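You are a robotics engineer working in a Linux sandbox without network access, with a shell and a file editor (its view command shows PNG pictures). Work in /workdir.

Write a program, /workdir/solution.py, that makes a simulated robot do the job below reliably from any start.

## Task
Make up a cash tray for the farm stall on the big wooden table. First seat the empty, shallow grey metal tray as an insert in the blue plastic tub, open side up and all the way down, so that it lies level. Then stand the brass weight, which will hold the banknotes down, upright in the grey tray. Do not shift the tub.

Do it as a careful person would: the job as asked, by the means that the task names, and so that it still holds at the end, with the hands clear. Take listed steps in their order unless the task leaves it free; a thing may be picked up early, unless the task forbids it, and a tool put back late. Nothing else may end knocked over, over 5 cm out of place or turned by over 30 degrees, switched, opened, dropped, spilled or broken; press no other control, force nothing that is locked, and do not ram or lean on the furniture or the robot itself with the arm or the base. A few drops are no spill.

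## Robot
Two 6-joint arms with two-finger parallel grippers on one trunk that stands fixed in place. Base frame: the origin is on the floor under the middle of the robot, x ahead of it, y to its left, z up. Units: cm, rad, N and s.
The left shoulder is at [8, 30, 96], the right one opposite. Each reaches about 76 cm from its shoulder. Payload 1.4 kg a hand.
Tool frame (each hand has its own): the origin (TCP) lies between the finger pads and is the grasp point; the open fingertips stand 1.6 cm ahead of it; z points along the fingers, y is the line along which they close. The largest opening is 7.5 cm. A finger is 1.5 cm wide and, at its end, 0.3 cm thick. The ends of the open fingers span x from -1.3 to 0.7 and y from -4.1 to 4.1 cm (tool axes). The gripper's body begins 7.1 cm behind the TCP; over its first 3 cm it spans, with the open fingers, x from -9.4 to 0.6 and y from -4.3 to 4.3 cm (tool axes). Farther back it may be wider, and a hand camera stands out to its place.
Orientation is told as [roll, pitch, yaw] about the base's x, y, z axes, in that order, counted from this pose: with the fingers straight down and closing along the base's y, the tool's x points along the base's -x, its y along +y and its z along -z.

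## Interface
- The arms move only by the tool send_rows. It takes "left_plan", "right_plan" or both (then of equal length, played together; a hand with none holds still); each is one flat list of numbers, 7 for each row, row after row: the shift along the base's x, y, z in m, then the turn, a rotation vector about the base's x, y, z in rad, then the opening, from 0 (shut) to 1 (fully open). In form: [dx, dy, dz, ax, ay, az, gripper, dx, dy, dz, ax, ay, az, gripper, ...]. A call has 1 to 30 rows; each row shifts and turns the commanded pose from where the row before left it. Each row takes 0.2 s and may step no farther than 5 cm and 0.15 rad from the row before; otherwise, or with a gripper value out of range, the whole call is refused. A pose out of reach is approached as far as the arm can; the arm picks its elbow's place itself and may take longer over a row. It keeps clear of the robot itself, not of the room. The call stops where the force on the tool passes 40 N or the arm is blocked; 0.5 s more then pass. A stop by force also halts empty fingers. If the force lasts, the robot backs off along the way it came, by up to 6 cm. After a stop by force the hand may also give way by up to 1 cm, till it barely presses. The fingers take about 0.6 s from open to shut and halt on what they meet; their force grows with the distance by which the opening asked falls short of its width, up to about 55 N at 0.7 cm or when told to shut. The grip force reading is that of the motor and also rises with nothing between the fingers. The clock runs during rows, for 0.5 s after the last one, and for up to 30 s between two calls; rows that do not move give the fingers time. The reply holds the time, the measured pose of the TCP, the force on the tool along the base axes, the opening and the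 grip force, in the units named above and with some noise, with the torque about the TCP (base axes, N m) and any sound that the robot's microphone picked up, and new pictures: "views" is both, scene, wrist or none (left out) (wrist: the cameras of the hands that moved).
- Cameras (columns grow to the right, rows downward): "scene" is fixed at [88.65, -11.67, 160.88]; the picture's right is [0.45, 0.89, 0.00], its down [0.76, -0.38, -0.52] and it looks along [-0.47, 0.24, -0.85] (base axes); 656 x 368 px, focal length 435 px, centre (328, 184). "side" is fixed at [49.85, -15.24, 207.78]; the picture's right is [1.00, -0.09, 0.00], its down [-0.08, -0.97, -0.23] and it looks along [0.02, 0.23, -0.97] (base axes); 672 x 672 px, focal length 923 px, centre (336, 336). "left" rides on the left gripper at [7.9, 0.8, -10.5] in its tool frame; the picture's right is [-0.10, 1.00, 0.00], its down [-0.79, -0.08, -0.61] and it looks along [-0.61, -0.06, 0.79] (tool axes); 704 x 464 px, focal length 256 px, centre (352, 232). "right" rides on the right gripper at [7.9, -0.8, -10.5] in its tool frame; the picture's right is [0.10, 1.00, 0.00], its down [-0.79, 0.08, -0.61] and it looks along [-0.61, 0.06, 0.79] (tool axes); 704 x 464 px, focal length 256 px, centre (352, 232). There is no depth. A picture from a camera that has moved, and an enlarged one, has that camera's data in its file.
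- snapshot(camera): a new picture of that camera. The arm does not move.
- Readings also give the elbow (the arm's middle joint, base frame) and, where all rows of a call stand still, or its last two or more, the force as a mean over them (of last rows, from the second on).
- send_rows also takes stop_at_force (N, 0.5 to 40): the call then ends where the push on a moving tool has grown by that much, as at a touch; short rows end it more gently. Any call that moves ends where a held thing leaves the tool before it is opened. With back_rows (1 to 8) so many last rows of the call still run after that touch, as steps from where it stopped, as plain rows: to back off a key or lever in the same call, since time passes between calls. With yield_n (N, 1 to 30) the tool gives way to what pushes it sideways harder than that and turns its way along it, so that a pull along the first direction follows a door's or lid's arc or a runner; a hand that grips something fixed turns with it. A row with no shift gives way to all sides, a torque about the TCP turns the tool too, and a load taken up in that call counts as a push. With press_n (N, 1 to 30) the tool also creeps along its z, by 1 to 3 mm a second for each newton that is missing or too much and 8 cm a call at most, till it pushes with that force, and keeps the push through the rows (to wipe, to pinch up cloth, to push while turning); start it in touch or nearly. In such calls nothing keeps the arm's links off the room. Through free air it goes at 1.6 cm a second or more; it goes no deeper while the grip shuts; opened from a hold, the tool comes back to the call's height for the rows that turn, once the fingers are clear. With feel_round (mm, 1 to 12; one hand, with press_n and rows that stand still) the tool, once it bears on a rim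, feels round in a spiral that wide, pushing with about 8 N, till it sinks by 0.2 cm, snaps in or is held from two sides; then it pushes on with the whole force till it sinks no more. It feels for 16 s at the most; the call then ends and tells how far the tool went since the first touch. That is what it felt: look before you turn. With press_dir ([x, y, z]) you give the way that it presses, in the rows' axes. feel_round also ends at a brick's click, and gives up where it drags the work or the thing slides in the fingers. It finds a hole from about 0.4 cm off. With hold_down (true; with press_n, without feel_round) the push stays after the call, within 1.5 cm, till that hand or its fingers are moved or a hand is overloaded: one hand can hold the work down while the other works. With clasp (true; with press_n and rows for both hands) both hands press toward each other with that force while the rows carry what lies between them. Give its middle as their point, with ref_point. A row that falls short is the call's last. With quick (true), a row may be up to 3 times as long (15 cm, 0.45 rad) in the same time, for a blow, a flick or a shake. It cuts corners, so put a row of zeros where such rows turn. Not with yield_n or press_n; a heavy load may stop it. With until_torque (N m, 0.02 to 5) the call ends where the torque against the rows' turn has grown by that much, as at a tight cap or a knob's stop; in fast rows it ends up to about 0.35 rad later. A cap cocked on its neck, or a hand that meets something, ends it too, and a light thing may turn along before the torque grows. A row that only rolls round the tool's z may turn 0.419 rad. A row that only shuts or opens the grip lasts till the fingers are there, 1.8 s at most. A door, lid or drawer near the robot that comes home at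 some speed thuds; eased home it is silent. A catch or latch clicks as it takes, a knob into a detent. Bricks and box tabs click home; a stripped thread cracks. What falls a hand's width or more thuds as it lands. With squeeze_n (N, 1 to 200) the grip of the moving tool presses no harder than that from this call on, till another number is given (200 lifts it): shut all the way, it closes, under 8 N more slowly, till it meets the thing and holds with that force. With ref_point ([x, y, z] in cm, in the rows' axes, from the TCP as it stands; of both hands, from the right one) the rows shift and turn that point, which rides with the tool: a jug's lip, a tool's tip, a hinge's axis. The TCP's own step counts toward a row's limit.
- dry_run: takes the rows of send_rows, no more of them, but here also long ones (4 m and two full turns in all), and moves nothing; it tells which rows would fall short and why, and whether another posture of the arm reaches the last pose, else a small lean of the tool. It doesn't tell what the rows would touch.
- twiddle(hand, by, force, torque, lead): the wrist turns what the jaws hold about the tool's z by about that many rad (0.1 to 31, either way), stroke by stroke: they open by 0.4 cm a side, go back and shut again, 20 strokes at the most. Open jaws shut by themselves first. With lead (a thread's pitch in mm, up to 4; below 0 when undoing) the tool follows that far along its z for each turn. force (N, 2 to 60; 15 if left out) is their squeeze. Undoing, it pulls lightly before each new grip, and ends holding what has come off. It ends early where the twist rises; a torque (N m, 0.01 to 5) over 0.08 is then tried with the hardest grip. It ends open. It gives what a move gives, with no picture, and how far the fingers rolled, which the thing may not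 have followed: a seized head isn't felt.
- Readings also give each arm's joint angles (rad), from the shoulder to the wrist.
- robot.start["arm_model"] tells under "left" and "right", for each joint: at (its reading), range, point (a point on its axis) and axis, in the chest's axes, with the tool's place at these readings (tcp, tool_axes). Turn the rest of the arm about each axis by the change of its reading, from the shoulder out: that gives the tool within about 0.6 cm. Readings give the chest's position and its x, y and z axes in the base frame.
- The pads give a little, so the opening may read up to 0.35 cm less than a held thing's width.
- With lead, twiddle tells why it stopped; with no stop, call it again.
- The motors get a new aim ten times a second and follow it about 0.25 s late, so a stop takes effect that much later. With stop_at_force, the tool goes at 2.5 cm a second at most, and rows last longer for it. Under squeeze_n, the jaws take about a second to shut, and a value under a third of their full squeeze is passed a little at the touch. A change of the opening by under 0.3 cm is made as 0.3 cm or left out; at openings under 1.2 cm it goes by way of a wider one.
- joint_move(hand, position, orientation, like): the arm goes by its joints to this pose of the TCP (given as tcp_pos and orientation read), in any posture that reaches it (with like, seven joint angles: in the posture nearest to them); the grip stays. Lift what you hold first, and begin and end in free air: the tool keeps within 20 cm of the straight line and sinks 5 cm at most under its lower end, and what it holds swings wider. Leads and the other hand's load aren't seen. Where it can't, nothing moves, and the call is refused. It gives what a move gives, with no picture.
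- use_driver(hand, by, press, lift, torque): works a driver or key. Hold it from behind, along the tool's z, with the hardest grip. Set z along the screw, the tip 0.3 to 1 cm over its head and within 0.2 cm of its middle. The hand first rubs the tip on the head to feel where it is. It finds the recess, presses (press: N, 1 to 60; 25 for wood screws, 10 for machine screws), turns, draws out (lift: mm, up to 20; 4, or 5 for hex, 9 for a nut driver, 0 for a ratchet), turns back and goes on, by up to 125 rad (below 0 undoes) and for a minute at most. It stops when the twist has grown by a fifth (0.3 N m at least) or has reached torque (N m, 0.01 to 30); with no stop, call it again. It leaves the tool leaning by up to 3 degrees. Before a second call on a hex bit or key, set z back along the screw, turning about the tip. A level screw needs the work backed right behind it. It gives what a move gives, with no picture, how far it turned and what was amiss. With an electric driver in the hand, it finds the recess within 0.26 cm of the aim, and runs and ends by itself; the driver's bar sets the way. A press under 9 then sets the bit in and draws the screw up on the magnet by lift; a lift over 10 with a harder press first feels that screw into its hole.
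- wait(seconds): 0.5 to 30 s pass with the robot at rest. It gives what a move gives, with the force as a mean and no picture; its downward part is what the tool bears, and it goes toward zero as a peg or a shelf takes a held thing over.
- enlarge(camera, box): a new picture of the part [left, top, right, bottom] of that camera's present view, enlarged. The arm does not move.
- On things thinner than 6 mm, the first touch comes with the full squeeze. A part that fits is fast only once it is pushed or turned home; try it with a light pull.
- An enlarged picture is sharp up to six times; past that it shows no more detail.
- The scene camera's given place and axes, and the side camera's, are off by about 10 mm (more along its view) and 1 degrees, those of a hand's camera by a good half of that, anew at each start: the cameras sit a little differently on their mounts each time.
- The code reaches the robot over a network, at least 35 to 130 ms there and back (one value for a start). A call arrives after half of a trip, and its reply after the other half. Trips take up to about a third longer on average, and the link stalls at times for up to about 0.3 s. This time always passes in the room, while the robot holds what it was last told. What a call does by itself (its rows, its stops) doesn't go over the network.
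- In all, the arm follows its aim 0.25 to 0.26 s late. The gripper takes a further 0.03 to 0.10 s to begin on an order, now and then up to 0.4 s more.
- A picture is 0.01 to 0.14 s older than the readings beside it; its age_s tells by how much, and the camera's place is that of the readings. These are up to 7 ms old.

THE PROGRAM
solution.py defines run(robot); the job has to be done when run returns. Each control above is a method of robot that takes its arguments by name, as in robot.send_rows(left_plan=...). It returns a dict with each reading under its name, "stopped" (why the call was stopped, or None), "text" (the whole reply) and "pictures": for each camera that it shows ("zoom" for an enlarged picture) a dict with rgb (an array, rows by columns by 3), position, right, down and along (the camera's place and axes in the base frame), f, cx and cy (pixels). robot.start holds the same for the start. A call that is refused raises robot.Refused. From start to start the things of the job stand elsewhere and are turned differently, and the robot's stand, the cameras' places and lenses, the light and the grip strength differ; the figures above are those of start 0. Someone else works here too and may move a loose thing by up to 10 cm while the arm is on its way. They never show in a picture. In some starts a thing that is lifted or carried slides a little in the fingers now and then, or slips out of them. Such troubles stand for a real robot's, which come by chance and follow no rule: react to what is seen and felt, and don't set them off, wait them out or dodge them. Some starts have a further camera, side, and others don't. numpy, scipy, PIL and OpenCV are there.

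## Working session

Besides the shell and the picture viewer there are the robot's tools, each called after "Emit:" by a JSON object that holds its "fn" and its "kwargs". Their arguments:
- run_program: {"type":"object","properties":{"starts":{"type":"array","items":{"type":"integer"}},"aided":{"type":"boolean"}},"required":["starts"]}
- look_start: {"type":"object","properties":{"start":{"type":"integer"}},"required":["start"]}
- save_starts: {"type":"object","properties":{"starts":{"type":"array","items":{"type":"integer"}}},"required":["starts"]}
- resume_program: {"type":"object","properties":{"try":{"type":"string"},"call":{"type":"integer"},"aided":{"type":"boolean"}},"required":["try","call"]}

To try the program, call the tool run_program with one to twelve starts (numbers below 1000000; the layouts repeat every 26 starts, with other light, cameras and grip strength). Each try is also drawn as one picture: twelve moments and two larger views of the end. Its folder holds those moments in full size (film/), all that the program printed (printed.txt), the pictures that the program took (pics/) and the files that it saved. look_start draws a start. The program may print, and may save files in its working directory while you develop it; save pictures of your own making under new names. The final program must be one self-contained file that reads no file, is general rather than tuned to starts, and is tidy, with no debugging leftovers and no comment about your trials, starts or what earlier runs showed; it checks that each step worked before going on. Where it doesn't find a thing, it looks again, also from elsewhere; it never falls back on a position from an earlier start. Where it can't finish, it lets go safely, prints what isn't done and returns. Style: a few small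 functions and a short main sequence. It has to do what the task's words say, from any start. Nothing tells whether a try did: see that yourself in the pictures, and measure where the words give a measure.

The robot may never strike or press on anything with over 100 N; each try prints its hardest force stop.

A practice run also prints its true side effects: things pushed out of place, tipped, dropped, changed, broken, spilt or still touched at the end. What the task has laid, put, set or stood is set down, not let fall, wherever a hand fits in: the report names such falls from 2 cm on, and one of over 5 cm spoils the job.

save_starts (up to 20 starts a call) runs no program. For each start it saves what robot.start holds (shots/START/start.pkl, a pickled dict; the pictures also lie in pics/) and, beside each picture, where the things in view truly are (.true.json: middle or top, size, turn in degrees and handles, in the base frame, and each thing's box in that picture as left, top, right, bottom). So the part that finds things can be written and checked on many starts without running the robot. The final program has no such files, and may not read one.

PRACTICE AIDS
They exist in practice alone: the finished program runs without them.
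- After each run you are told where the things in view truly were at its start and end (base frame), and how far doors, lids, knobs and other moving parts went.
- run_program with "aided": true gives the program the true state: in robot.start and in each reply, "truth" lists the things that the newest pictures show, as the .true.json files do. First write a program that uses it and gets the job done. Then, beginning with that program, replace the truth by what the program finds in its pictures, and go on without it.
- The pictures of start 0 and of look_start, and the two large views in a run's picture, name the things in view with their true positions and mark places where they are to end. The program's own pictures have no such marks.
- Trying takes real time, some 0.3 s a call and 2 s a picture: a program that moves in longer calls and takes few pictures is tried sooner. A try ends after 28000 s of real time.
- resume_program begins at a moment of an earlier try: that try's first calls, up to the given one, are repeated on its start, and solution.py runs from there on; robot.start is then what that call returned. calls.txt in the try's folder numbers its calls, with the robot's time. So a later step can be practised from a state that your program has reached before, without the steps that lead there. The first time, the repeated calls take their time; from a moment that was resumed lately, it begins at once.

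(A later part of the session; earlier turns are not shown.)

View /workdir/m.png

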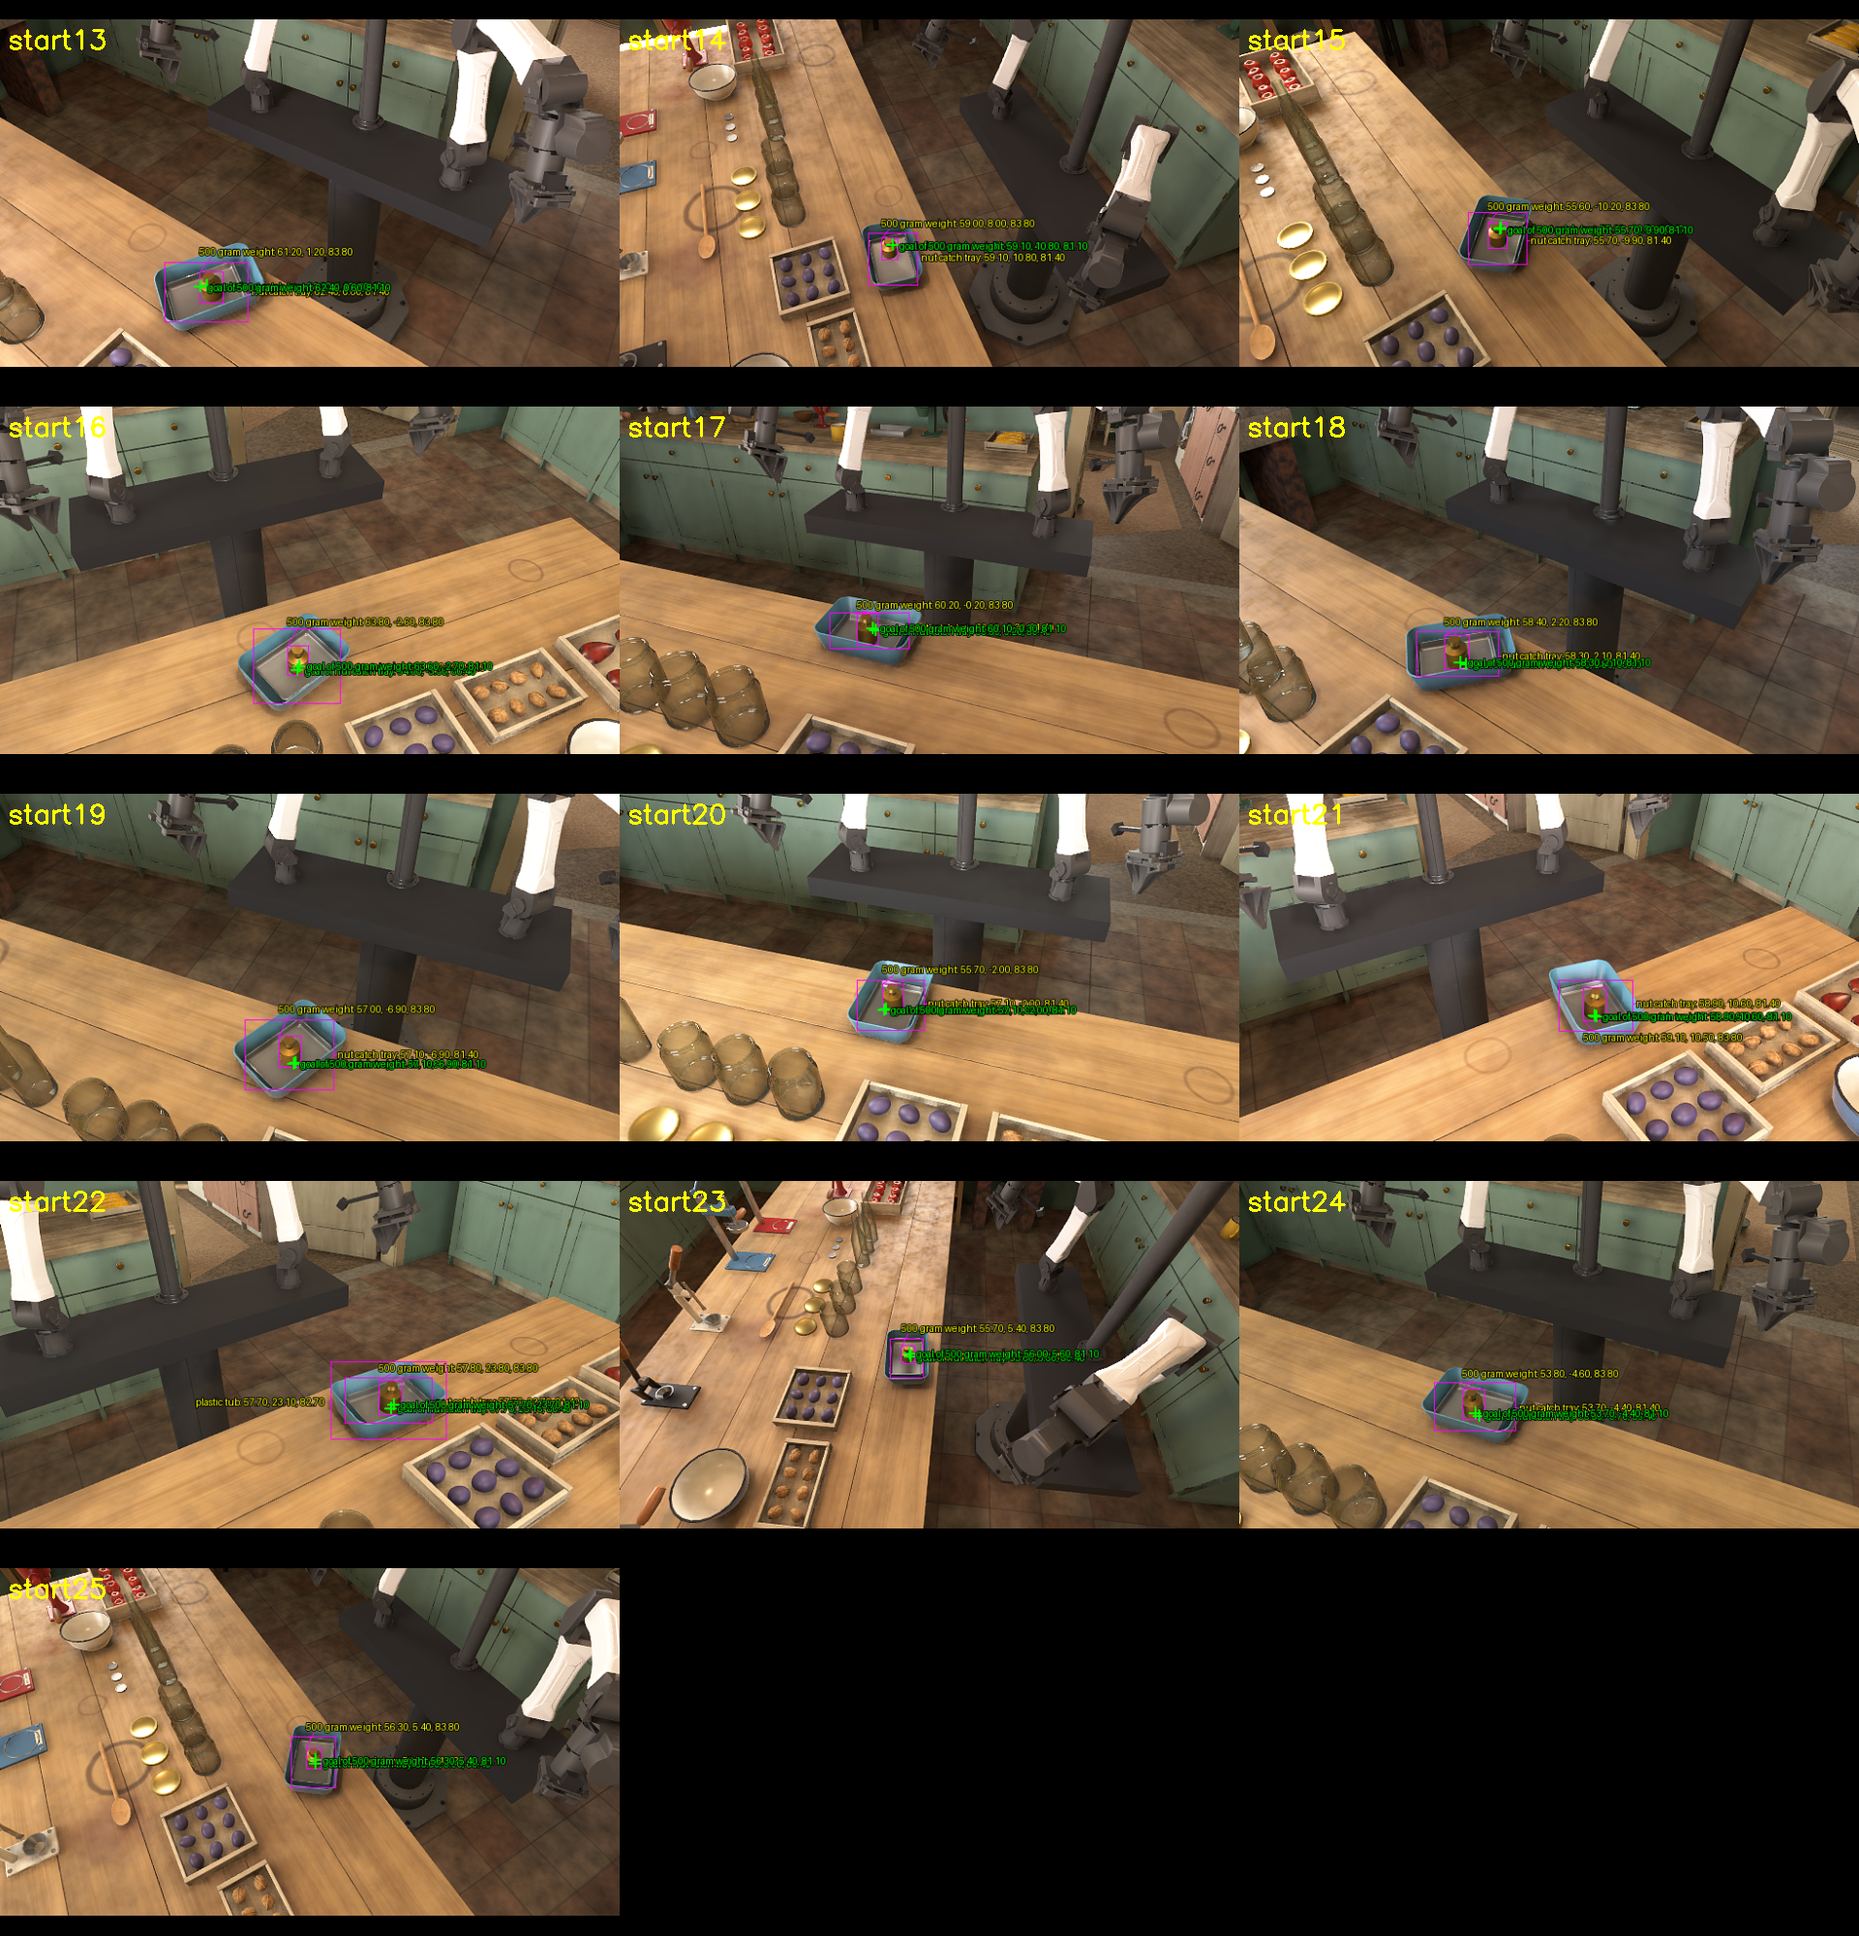

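View /workdir/runs/027_start21/film.png

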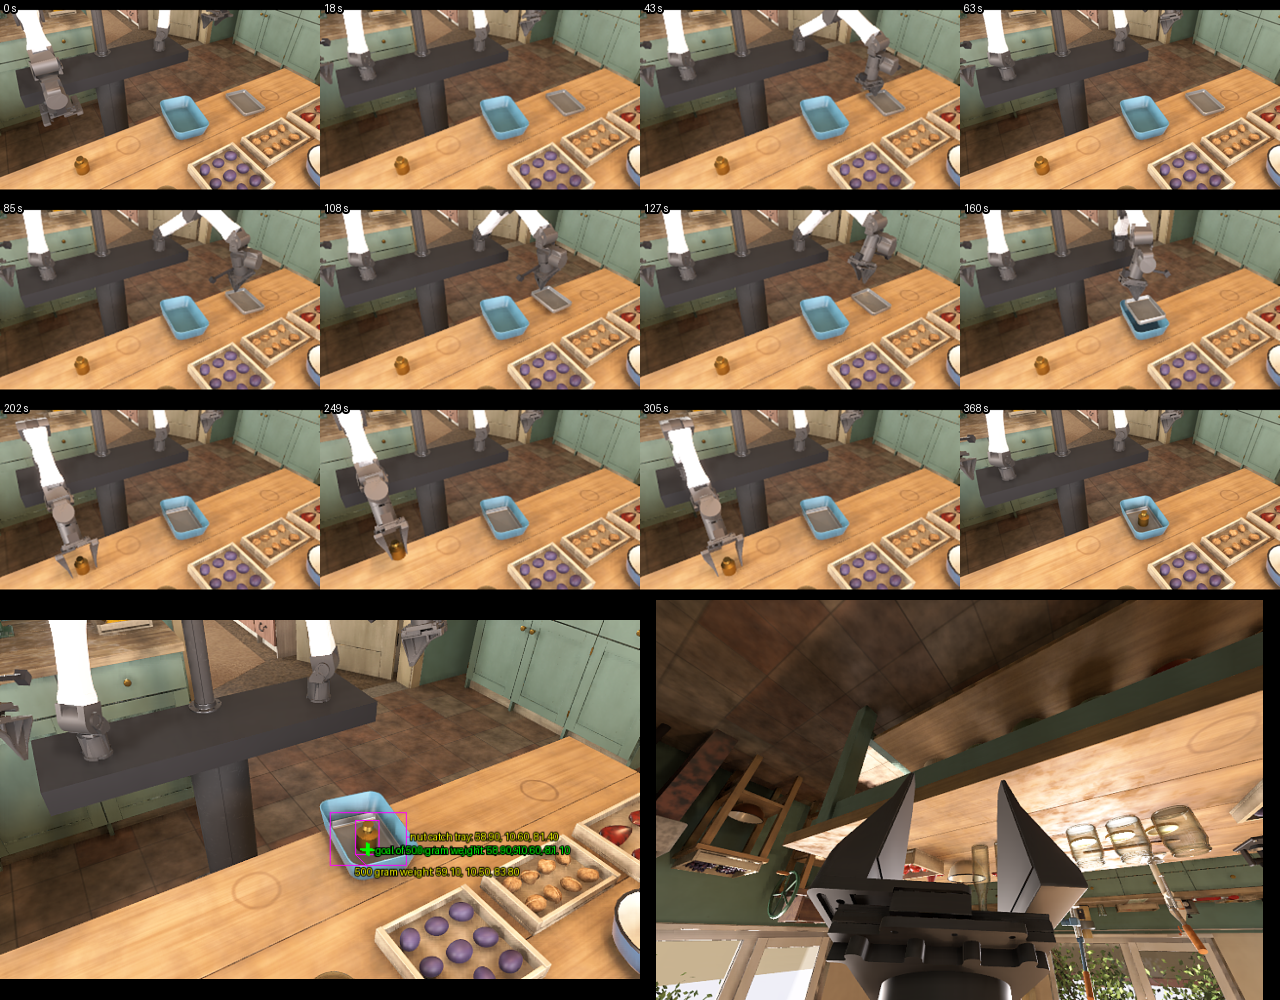

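View /workdir/runs/027_start23/film.png

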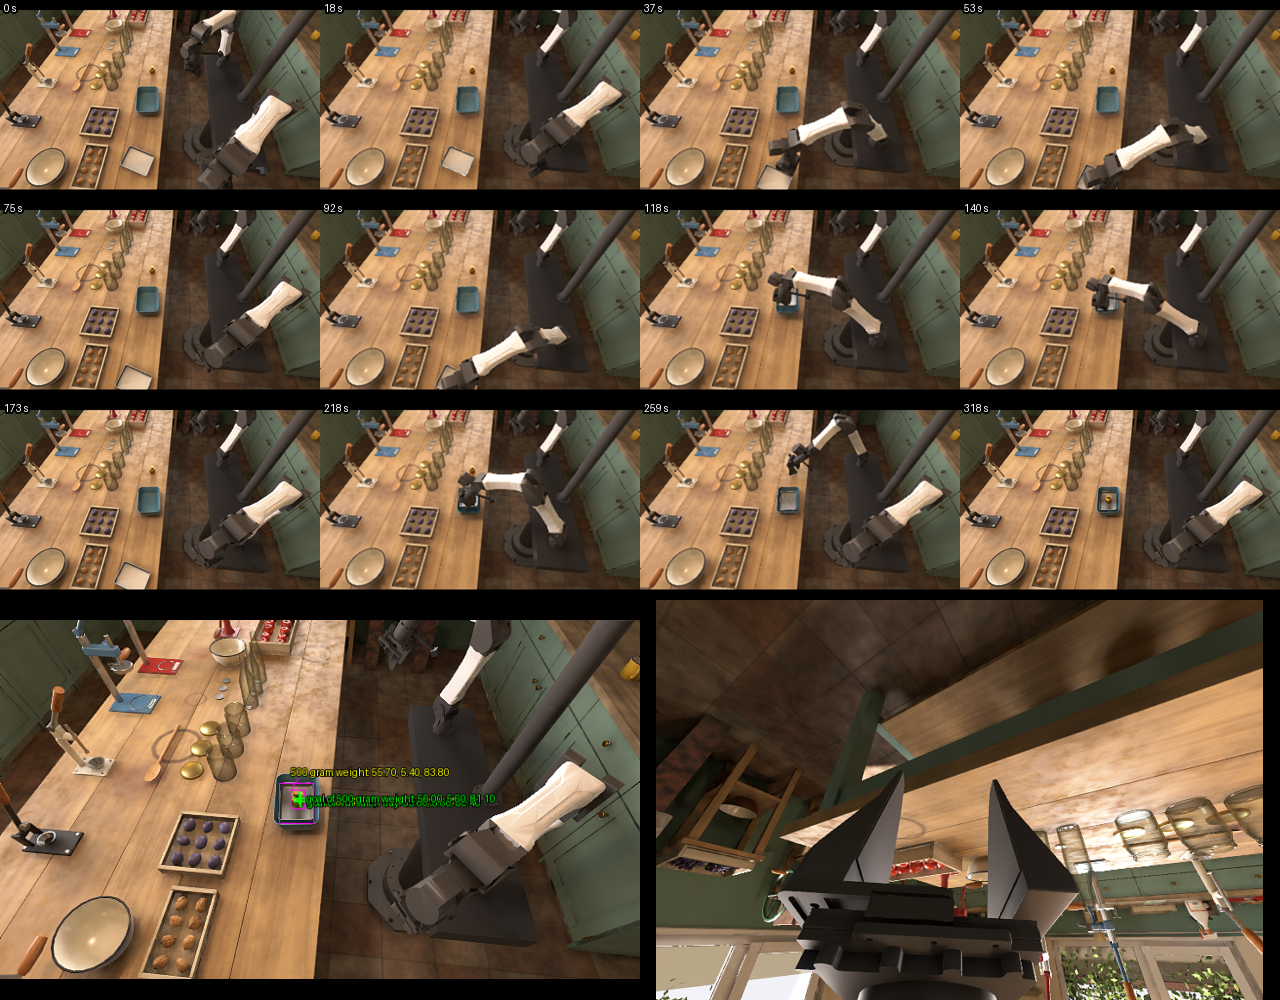

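Emit:
{"fn": "run_program", "kwargs": {"starts": [39,40,41,42,43,44,45,46,47,48,49,51]}}

```text
start 39: the program ran to its end; ended at 523 s after 569 calls; force stops 0; side effects: none; picture: runs/029_start39/film.png
truly, at the start (base frame, cm): nut catch tray middle [57.4, 26.3, 81.0], turned 172.0 degrees; blue tray top [61.0, 1.1, 80.4], turned -31.0 degrees; 500 gram weight middle [56.4, -27.2, 83.0], turned -99.0 degrees; plastic tub middle [61.0, 1.1, 82.7], turned -31.0 degrees
truly, at the end (base frame, cm): nut catch tray middle [62.0, 0.4, 81.4], turned 59.0 degrees; blue tray top [61.0, 1.1, 80.4], turned -31.0 degrees; 500 gram weight middle [60.7, 1.3, 83.8], turned -59.0 degrees
the tray is not where it was; looking again
the tray is in the tub
the weight is in the tray

start 40: the program ran to its end; ended at 177 s after 179 calls; force stops 0; side effects: none; picture: runs/029_start40/film.png
truly, at the start (base frame, cm): nut catch tray middle [55.5, 34.6, 81.0], turned 121.0 degrees; blue tray top [58.8, 10.4, 80.4], turned 84.0 degrees; 500 gram weight middle [62.4, -28.3, 83.0], turned -88.0 degrees; plastic tub middle [58.8, 10.4, 82.7], turned 84.0 degrees
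truly, at the end (base frame, cm): nut catch tray middle [58.9, 11.0, 81.4], turned 175.0 degrees; blue tray top [58.8, 10.4, 80.4], turned 84.0 degrees; 500 gram weight middle [58.8, 8.1, 83.8], turned -64.0 degrees
the tray is not where it was; looking again
the tray is in the tub
the weight is in the tray

start 41: the program ran to its end; ended at 277 s after 264 calls; force stops 0; side effects: none; picture: runs/029_start41/film.png
truly, at the start (base frame, cm): nut catch tray middle [57.0, 21.1, 81.0], turned -134.0 degrees; blue tray top [55.2, -10.5, 80.4], turned -137.0 degrees; 500 gram weight middle [59.4, -35.1, 83.0], turned -166.0 degrees; plastic tub middle [55.2, -10.5, 82.7], turned -137.0 degrees
truly, at the end (base frame, cm): nut catch tray middle [56.0, -10.0, 81.4], turned 133.0 degrees; blue tray top [55.2, -10.5, 80.4], turned -137.0 degrees; 500 gram weight middle [56.0, -10.1, 83.8], turned -123.0 degrees
the tray slipped out of the fingers; looking again
the tray is in the tub
the weight is in the tray

start 42: the program ran to its end; ended at 255 s after 235 calls; force stops 0; side effects: none; picture: runs/029_start42/film.png
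truly, at the start (base frame, cm): nut catch tray middle [66.6, 41.4, 81.0], turned 102.0 degrees; blue tray top [64.2, -3.2, 80.4], turned 109.0 degrees; 500 gram weight middle [60.9, -28.8, 83.0], turned -13.0 degrees; plastic tub middle [64.2, -3.2, 82.7], turned 109.0 degrees
truly, at the end (base frame, cm): nut catch tray middle [64.3, -3.8, 81.4], turned 19.0 degrees; blue tray top [64.2, -3.2, 80.4], turned 109.0 degrees; 500 gram weight middle [64.3, -4.0, 83.8], turned -12.0 degrees
the tray is in the tub
the weight is in the tray

start 43: the program ran to its end; ended at 256 s after 281 calls; force stops 0; side effects: none; picture: runs/029_start43/film.png
truly, at the start (base frame, cm): nut catch tray middle [68.6, 41.8, 81.0], turned 169.0 degrees; blue tray top [59.8, 0.2, 80.4], turned -89.0 degrees; 500 gram weight middle [56.1, -33.6, 83.0], turned -79.0 degrees; plastic tub middle [59.8, 0.2, 82.7], turned -89.0 degrees
truly, at the end (base frame, cm): nut catch tray middle [59.9, -0.4, 81.4], turned -179.0 degrees; blue tray top [59.8, 0.2, 80.4], turned -89.0 degrees; 500 gram weight middle [60.0, -0.4, 83.8], turned -73.0 degrees
the tray is in the tub
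the weight slipped out of the fingers; looking again
the weight is in the tray

start 44: the program ran to its end; ended at 163 s after 167 calls; force stops 0; side effects: none; picture: runs/029_start44/film.png
truly, at the start (base frame, cm): nut catch tray middle [56.6, 25.7, 81.0], turned -98.0 degrees; blue tray top [57.6, 2.8, 80.4], turned 140.0 degrees; 500 gram weight middle [55.4, -33.7, 83.0], turned -139.0 degrees; plastic tub middle [57.6, 2.8, 82.7], turned 140.0 degrees
truly, at the end (base frame, cm): nut catch tray middle [58.3, 2.3, 81.4], turned -130.0 degrees; blue tray top [57.6, 2.8, 80.4], turned 140.0 degrees; 500 gram weight middle [58.3, 2.2, 83.8], turned -132.0 degrees
the tray is in the tub
the weight is in the tray

start 45: the program ran to its end; ended at 256 s after 237 calls; force stops 0; side effects: none; picture: runs/029_start45/film.png
truly, at the start (base frame, cm): nut catch tray middle [55.3, 14.6, 81.0], turned 2.0 degrees; blue tray top [56.3, -6.9, 80.4], turned 154.0 degrees; 500 gram weight middle [50.7, -36.0, 83.0], turned -26.0 degrees; plastic tub middle [56.3, -6.9, 82.7], turned 154.0 degrees
truly, at the end (base frame, cm): nut catch tray middle [56.9, -7.1, 81.4], turned 64.0 degrees; blue tray top [56.3, -6.9, 80.4], turned 154.0 degrees; 500 gram weight middle [57.1, -7.0, 83.8], turned 9.0 degrees
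the tray is not where it was; looking again
the tray is in the tub
the weight is in the tray

start 46: the program ran to its end; ended at 166 s after 164 calls; force stops 0; side effects: none; picture: runs/029_start46/film.png
truly, at the start (base frame, cm): nut catch tray middle [66.7, 37.6, 81.0], turned 25.0 degrees; blue tray top [56.2, -1.8, 80.4], turned -179.0 degrees; 500 gram weight middle [61.8, -29.5, 83.0], turned -39.0 degrees; plastic tub middle [56.2, -1.8, 82.7], turned -179.0 degrees
truly, at the end (base frame, cm): nut catch tray middle [56.9, -2.2, 81.4], turned -90.0 degrees; blue tray top [56.2, -1.9, 80.4], turned -180.0 degrees; 500 gram weight middle [57.0, -2.1, 83.8], turned -39.0 degrees
the tray is in the tub
the weight is in the tray

start 47: the program ran to its end; ended at 181 s after 175 calls; force stops 0; side effects: none; picture: runs/029_start47/film.png
truly, at the start (base frame, cm): nut catch tray middle [61.8, 41.7, 81.0], turned -99.0 degrees; blue tray top [58.1, 10.9, 80.4], turned 169.0 degrees; 500 gram weight middle [60.5, -30.3, 83.0], turned -154.0 degrees
truly, at the end (base frame, cm): nut catch tray middle [58.8, 10.9, 81.4], turned -102.0 degrees; blue tray top [58.1, 10.9, 80.4], turned 169.0 degrees; 500 gram weight middle [56.1, 11.6, 83.8], turned -131.0 degrees
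the tray is in the tub
the weight is in the tray

start 48: the program ran to its end; ended at 187 s after 194 calls; force stops 0; side effects: none; picture: runs/029_start48/film.png
truly, at the start (base frame, cm): nut catch tray middle [63.3, 46.4, 81.0], turned -172.0 degrees; blue tray top [57.7, 23.1, 80.4], turned -96.0 degrees; 500 gram weight middle [60.2, -5.9, 83.0], turned -168.0 degrees; plastic tub middle [57.7, 23.1, 82.7], turned -96.0 degrees; empty jar middle [83.0, -27.0, 85.7], turned 90.0 degrees; sauce bottle middle [82.0, -43.0, 91.1], turned 90.0 degrees
truly, at the end (base frame, cm): nut catch tray middle [57.9, 23.9, 81.4], turned 174.0 degrees; blue tray top [57.7, 23.1, 80.4], turned -96.0 degrees; 500 gram weight middle [58.1, 23.9, 83.8], turned -145.0 degrees; plastic tub middle [57.7, 23.1, 82.7], turned -96.0 degrees
the tray slipped out of the fingers; looking again
the tray is in the tub
the weight is in the tray

start 49: the program ran to its end; ended at 173 s after 180 calls; force stops 0; side effects: none; picture: runs/029_start49/film.png
truly, at the start (base frame, cm): nut catch tray middle [56.3, 43.5, 81.0], turned 74.0 degrees; blue tray top [56.2, 6.4, 80.4], turned -83.0 degrees; 500 gram weight middle [56.8, -22.2, 83.0], turned -73.0 degrees; plastic tub middle [56.2, 6.4, 82.7], turned -83.0 degrees
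truly, at the end (base frame, cm): nut catch tray middle [56.5, 5.7, 81.4], turned 7.0 degrees; blue tray top [56.3, 6.4, 80.4], turned -83.0 degrees; 500 gram weight middle [56.8, 4.0, 83.8], turned -37.0 degrees
the tray is in the tub
the weight is in the tray

start 51: the program ran to its end; ended at 167 s after 163 calls; force stops 0; side effects: none; picture: runs/029_start51/film.png
truly, at the start (base frame, cm): nut catch tray middle [69.0, 33.1, 81.0], turned 4.0 degrees; blue tray top [56.6, 6.0, 80.4], turned -128.0 degrees; 500 gram weight middle [72.7, -23.2, 83.0], turned 20.0 degrees; plastic tub middle [56.6, 6.0, 82.7], turned -128.0 degrees
truly, at the end (base frame, cm): nut catch tray middle [56.1, 5.5, 81.4], turned -38.0 degrees; blue tray top [56.6, 6.0, 80.4], turned -128.0 degrees; 500 gram weight middle [55.9, 5.7, 83.8], turned 60.0 degrees
the tray is in the tub
the weight is in the tray
```

```bash
cd /workdir && md5sum solution.py && wc -l solution.py && python3 -m py_compile solution.py && echo ok; ls runs | tail -30; ls runs/029_start39 2>/dev/null; cat runs/029_start39/printed.txt 2>/dev/null | head -30
```

```text
5aee34b8264e75cfb00edeb810ddc92e  solution.py
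1105 solution.py
ok
026_start160
026_start161
026_start162
026_start163
026_start164
027_start13
027_start14
027_start15
027_start16
027_start17
027_start18
027_start19
027_start20
027_start21
027_start22
027_start23
027_start24
028_start25
029_start39
029_start40
029_start41
029_start42
029_start43
029_start44
029_start45
029_start46
029_start47
029_start48
029_start49
029_start51
calls.txt
film
film.png
pics
printed.txt
solution.py
the tray is not where it was; looking again
the tray is in the tub
the weight is in the tray
```

```bash
cd /workdir && grep -n "#" solution.py | head -80; grep -n "open(\|import \|print(" solution.py
```

```text
19:CARRY = TUB_RIM + 2.5  # height of a carried thing's foot
21:# A shape is made of convex parts, each a stack of rounded rectangles: (height, half length, half width, corner radius).
29:RIM = {"tub": WALL, "tray": 0.12}  # how far inside its outer edge the near rim shows
33:# Ranges of log(red / green) and log(green / blue), counted from those of the table's wood.
40:# Cuts through a finger, in the tool frame: (z, least x, greatest x, thickness).
44:# Finger openings on the table, for taking from the tub and for letting go there, and the range read while holding.
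51:# Heights over the grasp from which the descending hand looks.
54:# How far a pose may stray from where it is expected: x, y, z and the turns about them.
61:HAND_CAMERA = np.array([0.8, 0.8, 2.5, 0.6 * DEG, 0.6 * DEG, 0.6 * DEG])  # in its own axes: most along its view
79:# ---------------------------------------------------------------- geometry
192:# ---------------------------------------------------------------- seeing
222:        self.colour = np.dstack([-np.diff(light), light[..., 1]])  # the two hues, and brightness
293:    return leaning + [frame(ray * (TUB_RIM - pose[2, 3]) / ray[2]) @ pose for ray in rays]  # or flat on the tub's rim
319:    if thing.name in FLOOR:  # the near half of the rim shows against the inside
377:    if belief.parent in homes:  # a held thing slides about the grasp point, along the tool's axes
429:# ---------------------------------------------------------------- arms
448:        self.snags = []  # where the hand was when a move went wrong
593:        if np.linalg.norm(gap(self.aim, self.read)[:3]) > 1.3:  # a free, empty hand rests near its aim
597:# ---------------------------------------------------------------- the table and what is on it
604:        self.tub_home = None  # where the tub is to stay
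803:# ---------------------------------------------------------------- planning
805:# Grasps are tool poses in a thing's frame. Each may be used in several ways, as the thing's symmetry allows.
864:    if taking:  # the thing is level, and may be drawn in a little as it rises
957:# ---------------------------------------------------------------- the job
1039:        world.tub_home = world.things["tub"].pose  # it stays where someone else has put it
1046:    mishap, owed = None, 0  # a thing that falls into its place is owed some attempts to set it down properly
1101:            bring(world, name)  # in case sliding the tub has upset it
7:import itertools
8:from collections import namedtuple
9:from operator import itemgetter
11:import cv2
12:import numpy as np
13:from scipy.spatial.transform import Rotation
260:def footprint(name, yaw, margin):
275:        inner, outer = footprint(name, yaw, 0), footprint(name, yaw, 2.5) - footprint(name, yaw, 0.7)
791:            free = handy & (cv2.filter2D(taken.astype(np.float32), -1, footprint(name, yaw, margin)) < 0.5)
1028:    print(f"{mishap}; looking again")
1075:            print(f"{trouble}; looking again")
1077:    print("the tub was knocked aside and may not be quite back in its place")
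1088:            print(f"while clearing the hands: {trouble}")
1102:            print(f"the {name} is in the {to_do.pop(name)}")
1104:        print(f"{trouble}; not done:", ", ".join(f"the {name} in the {holder}" for name, holder in to_do.items()))
```

View /workdir/runs/029_start39/film.png

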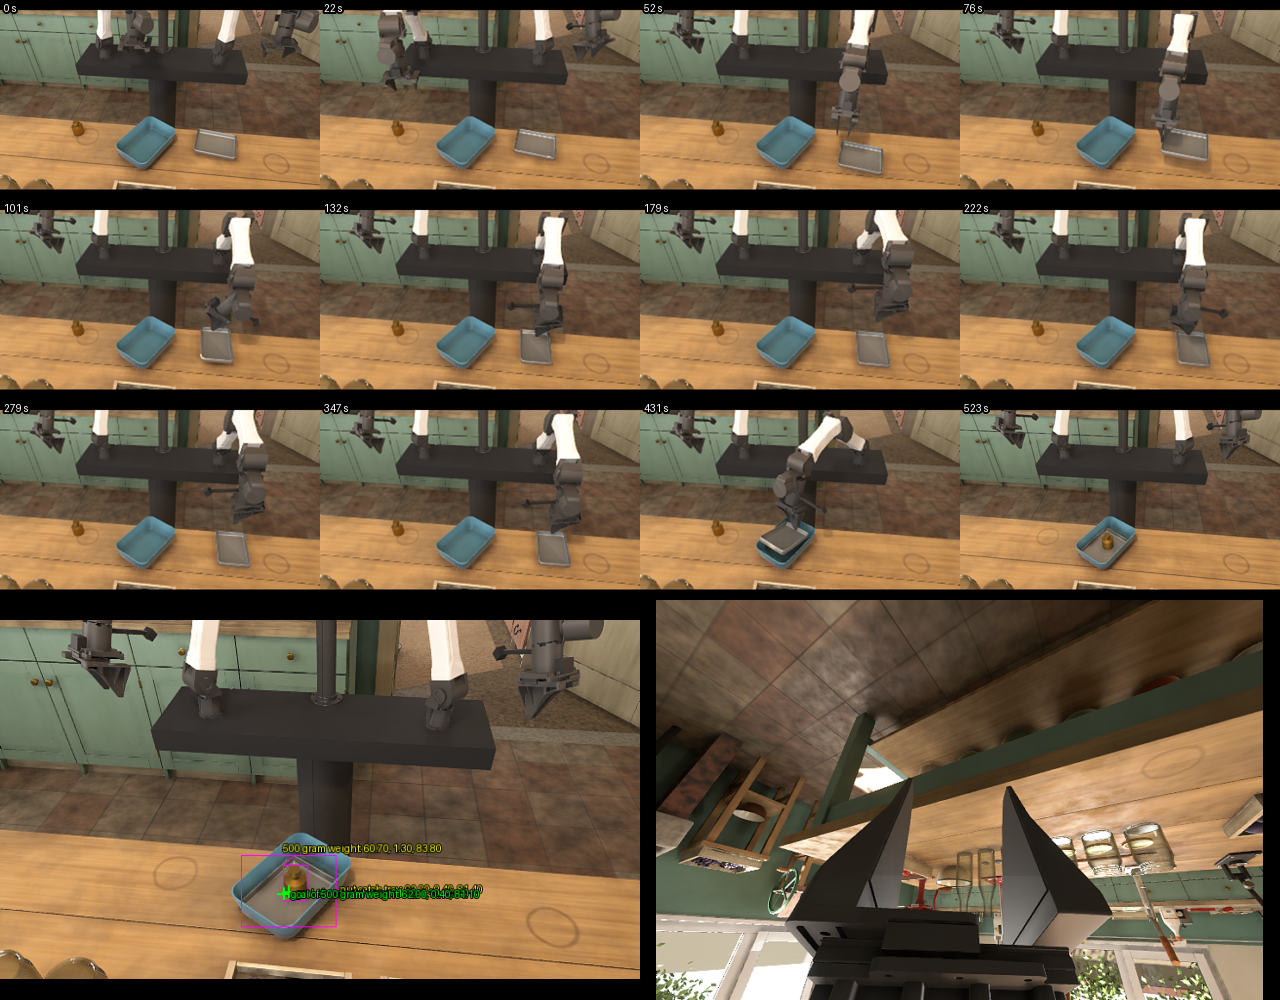

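```bash
cd /workdir && for d in runs/027_* runs/028_* runs/029_*; do echo "== $d $(md5sum < $d/solution.py | cut -c1-8) calls $(wc -l < $d/calls.txt)"; cat $d/printed.txt; done; ls runs/029_start39/film; awk '{print $0}' runs/029_start39/calls.txt | cut -c1-150 | head -60
```

```text
== runs/027_start13 5aee34b8 calls 165
the tray is in the tub
the weight is in the tray
== runs/027_start14 5aee34b8 calls 192
the tray slipped out of the fingers; looking again
the tray is in the tub
the weight is in the tray
== runs/027_start15 5aee34b8 calls 230
the tray is in the tub
the weight is in the tray
== runs/027_start16 5aee34b8 calls 322
the tray is not where it was; looking again
the tray is in the tub
the weight is in the tray
== runs/027_start17 5aee34b8 calls 365
the tray is not where it was; looking again
the tray slipped out of the fingers; looking again
the tray slipped out of the fingers; looking again
the tray is in the tub
the weight slipped out of the fingers; looking again
the weight is in the tray
== runs/027_start18 5aee34b8 calls 155
the tray is in the tub
the weight is in the tray
== runs/027_start19 5aee34b8 calls 242
the tray is not where it was; looking again
the tray is in the tub
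the weight is in the tray
== runs/027_start20 5aee34b8 calls 179
the tray is in the tub
the weight is in the tray
== runs/027_start21 5aee34b8 calls 378
the tray slipped out of the fingers; looking again
the tray is in the tub
the weight slipped out of the fingers; looking again
stopped in row 2 (right hand): the arm was blocked; the commanded pose is now the measured one; looking again
the weight slipped out of the fingers; looking again
the weight is in the tray
== runs/027_start22 5aee34b8 calls 256
the tray is not where it was; looking again
the tray slipped out of the fingers; looking again
the tray slipped out of the fingers; looking again
the tray is in the tub
the weight is in the tray
== runs/027_start23 5aee34b8 calls 325
the tray is not where it was; looking again
the tray slipped out of the fingers; looking again
the tray does not come in line with its place; looking again
the tray is in the tub
the weight is in the tray
== runs/027_start24 5aee34b8 calls 157
the tray is in the tub
the weight is in the tray
== runs/028_start25 5aee34b8 calls 170
the tray is in the tub
the weight is in the tray
== runs/029_start39 5aee34b8 calls 569
the tray is not where it was; looking again
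the tray is in the tub
the weight is in the tray
== runs/029_start40 5aee34b8 calls 179
the tray is not where it was; looking again
the tray is in the tub
the weight is in the tray
== runs/029_start41 5aee34b8 calls 264
the tray slipped out of the fingers; looking again
the tray is in the tub
the weight is in the tray
== runs/029_start42 5aee34b8 calls 235
the tray is in the tub
the weight is in the tray
== runs/029_start43 5aee34b8 calls 281
the tray is in the tub
the weight slipped out of the fingers; looking again
the weight is in the tray
== runs/029_start44 5aee34b8 calls 167
the tray is in the tub
the weight is in the tray
== runs/029_start45 5aee34b8 calls 237
the tray is not where it was; looking again
the tray is in the tub
the weight is in the tray
== runs/029_start46 5aee34b8 calls 164
the tray is in the tub
the weight is in the tray
== runs/029_start47 5aee34b8 calls 175
the tray is in the tub
the weight is in the tray
== runs/029_start48 5aee34b8 calls 194
the tray slipped out of the fingers; looking again
the tray is in the tub
the weight is in the tray
== runs/029_start49 5aee34b8 calls 180
the tray is in the tub
the weight is in the tray
== runs/029_start51 5aee34b8 calls 163
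the tray is in the tub
the weight is in the tray
00_0s.png
01_22s.png
02_52s.png
03_76s.png
04_101s.png
05_132s.png
06_179s.png
07_222s.png
08_279s.png
09_347s.png
10_431s.png
11_523s.png
1 3.0 s send_rows
2 3.1 s snapshot
3 3.1 s snapshot
4 4.4 s enlarge
5 4.5 s enlarge
6 4.6 s enlarge
7 4.7 s enlarge
8 4.8 s enlarge
9 4.9 s enlarge
10 10.2 s send_rows
11 11.0 s send_rows
12 11.1 s snapshot
13 12.1 s snapshot
14 16.3 s send_rows
15 17.1 s send_rows
16 19.7 s send_rows
17 20.5 s send_rows
18 20.6 s snapshot
19 21.6 s snapshot
20 25.6 s send_rows
21 26.4 s send_rows
22 33.0 s send_rows
23 33.8 s send_rows
24 34.6 s send_rows
25 34.7 s enlarge
26 34.8 s enlarge
27 34.9 s snapshot
28 38.0 s send_rows
29 41.7 s send_rows
30 42.4 s send_rows
31 42.5 s snapshot
32 42.6 s snapshot
33 43.8 s enlarge
34 43.9 s enlarge
35 51.8 s send_rows
36 52.6 s send_rows
37 53.4 s send_rows
38 53.5 s enlarge
39 53.6 s enlarge
40 53.7 s snapshot
41 57.0 s send_rows
42 57.0 s enlarge
43 57.1 s enlarge
44 57.2 s snapshot
45 60.1 s send_rows
46 60.2 s enlarge
47 60.3 s enlarge
48 60.4 s snapshot
49 63.1 s send_rows
50 63.9 s send_rows
51 65.1 s send_rows
52 66.0 s send_rows
53 66.8 s send_rows
54 67.6 s send_rows
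55 68.4 s send_rows
56 69.2 s send_rows
57 70.3 s send_rows
58 71.1 s send_rows
59 71.9 s send_rows
60 72.0 s enlarge
```

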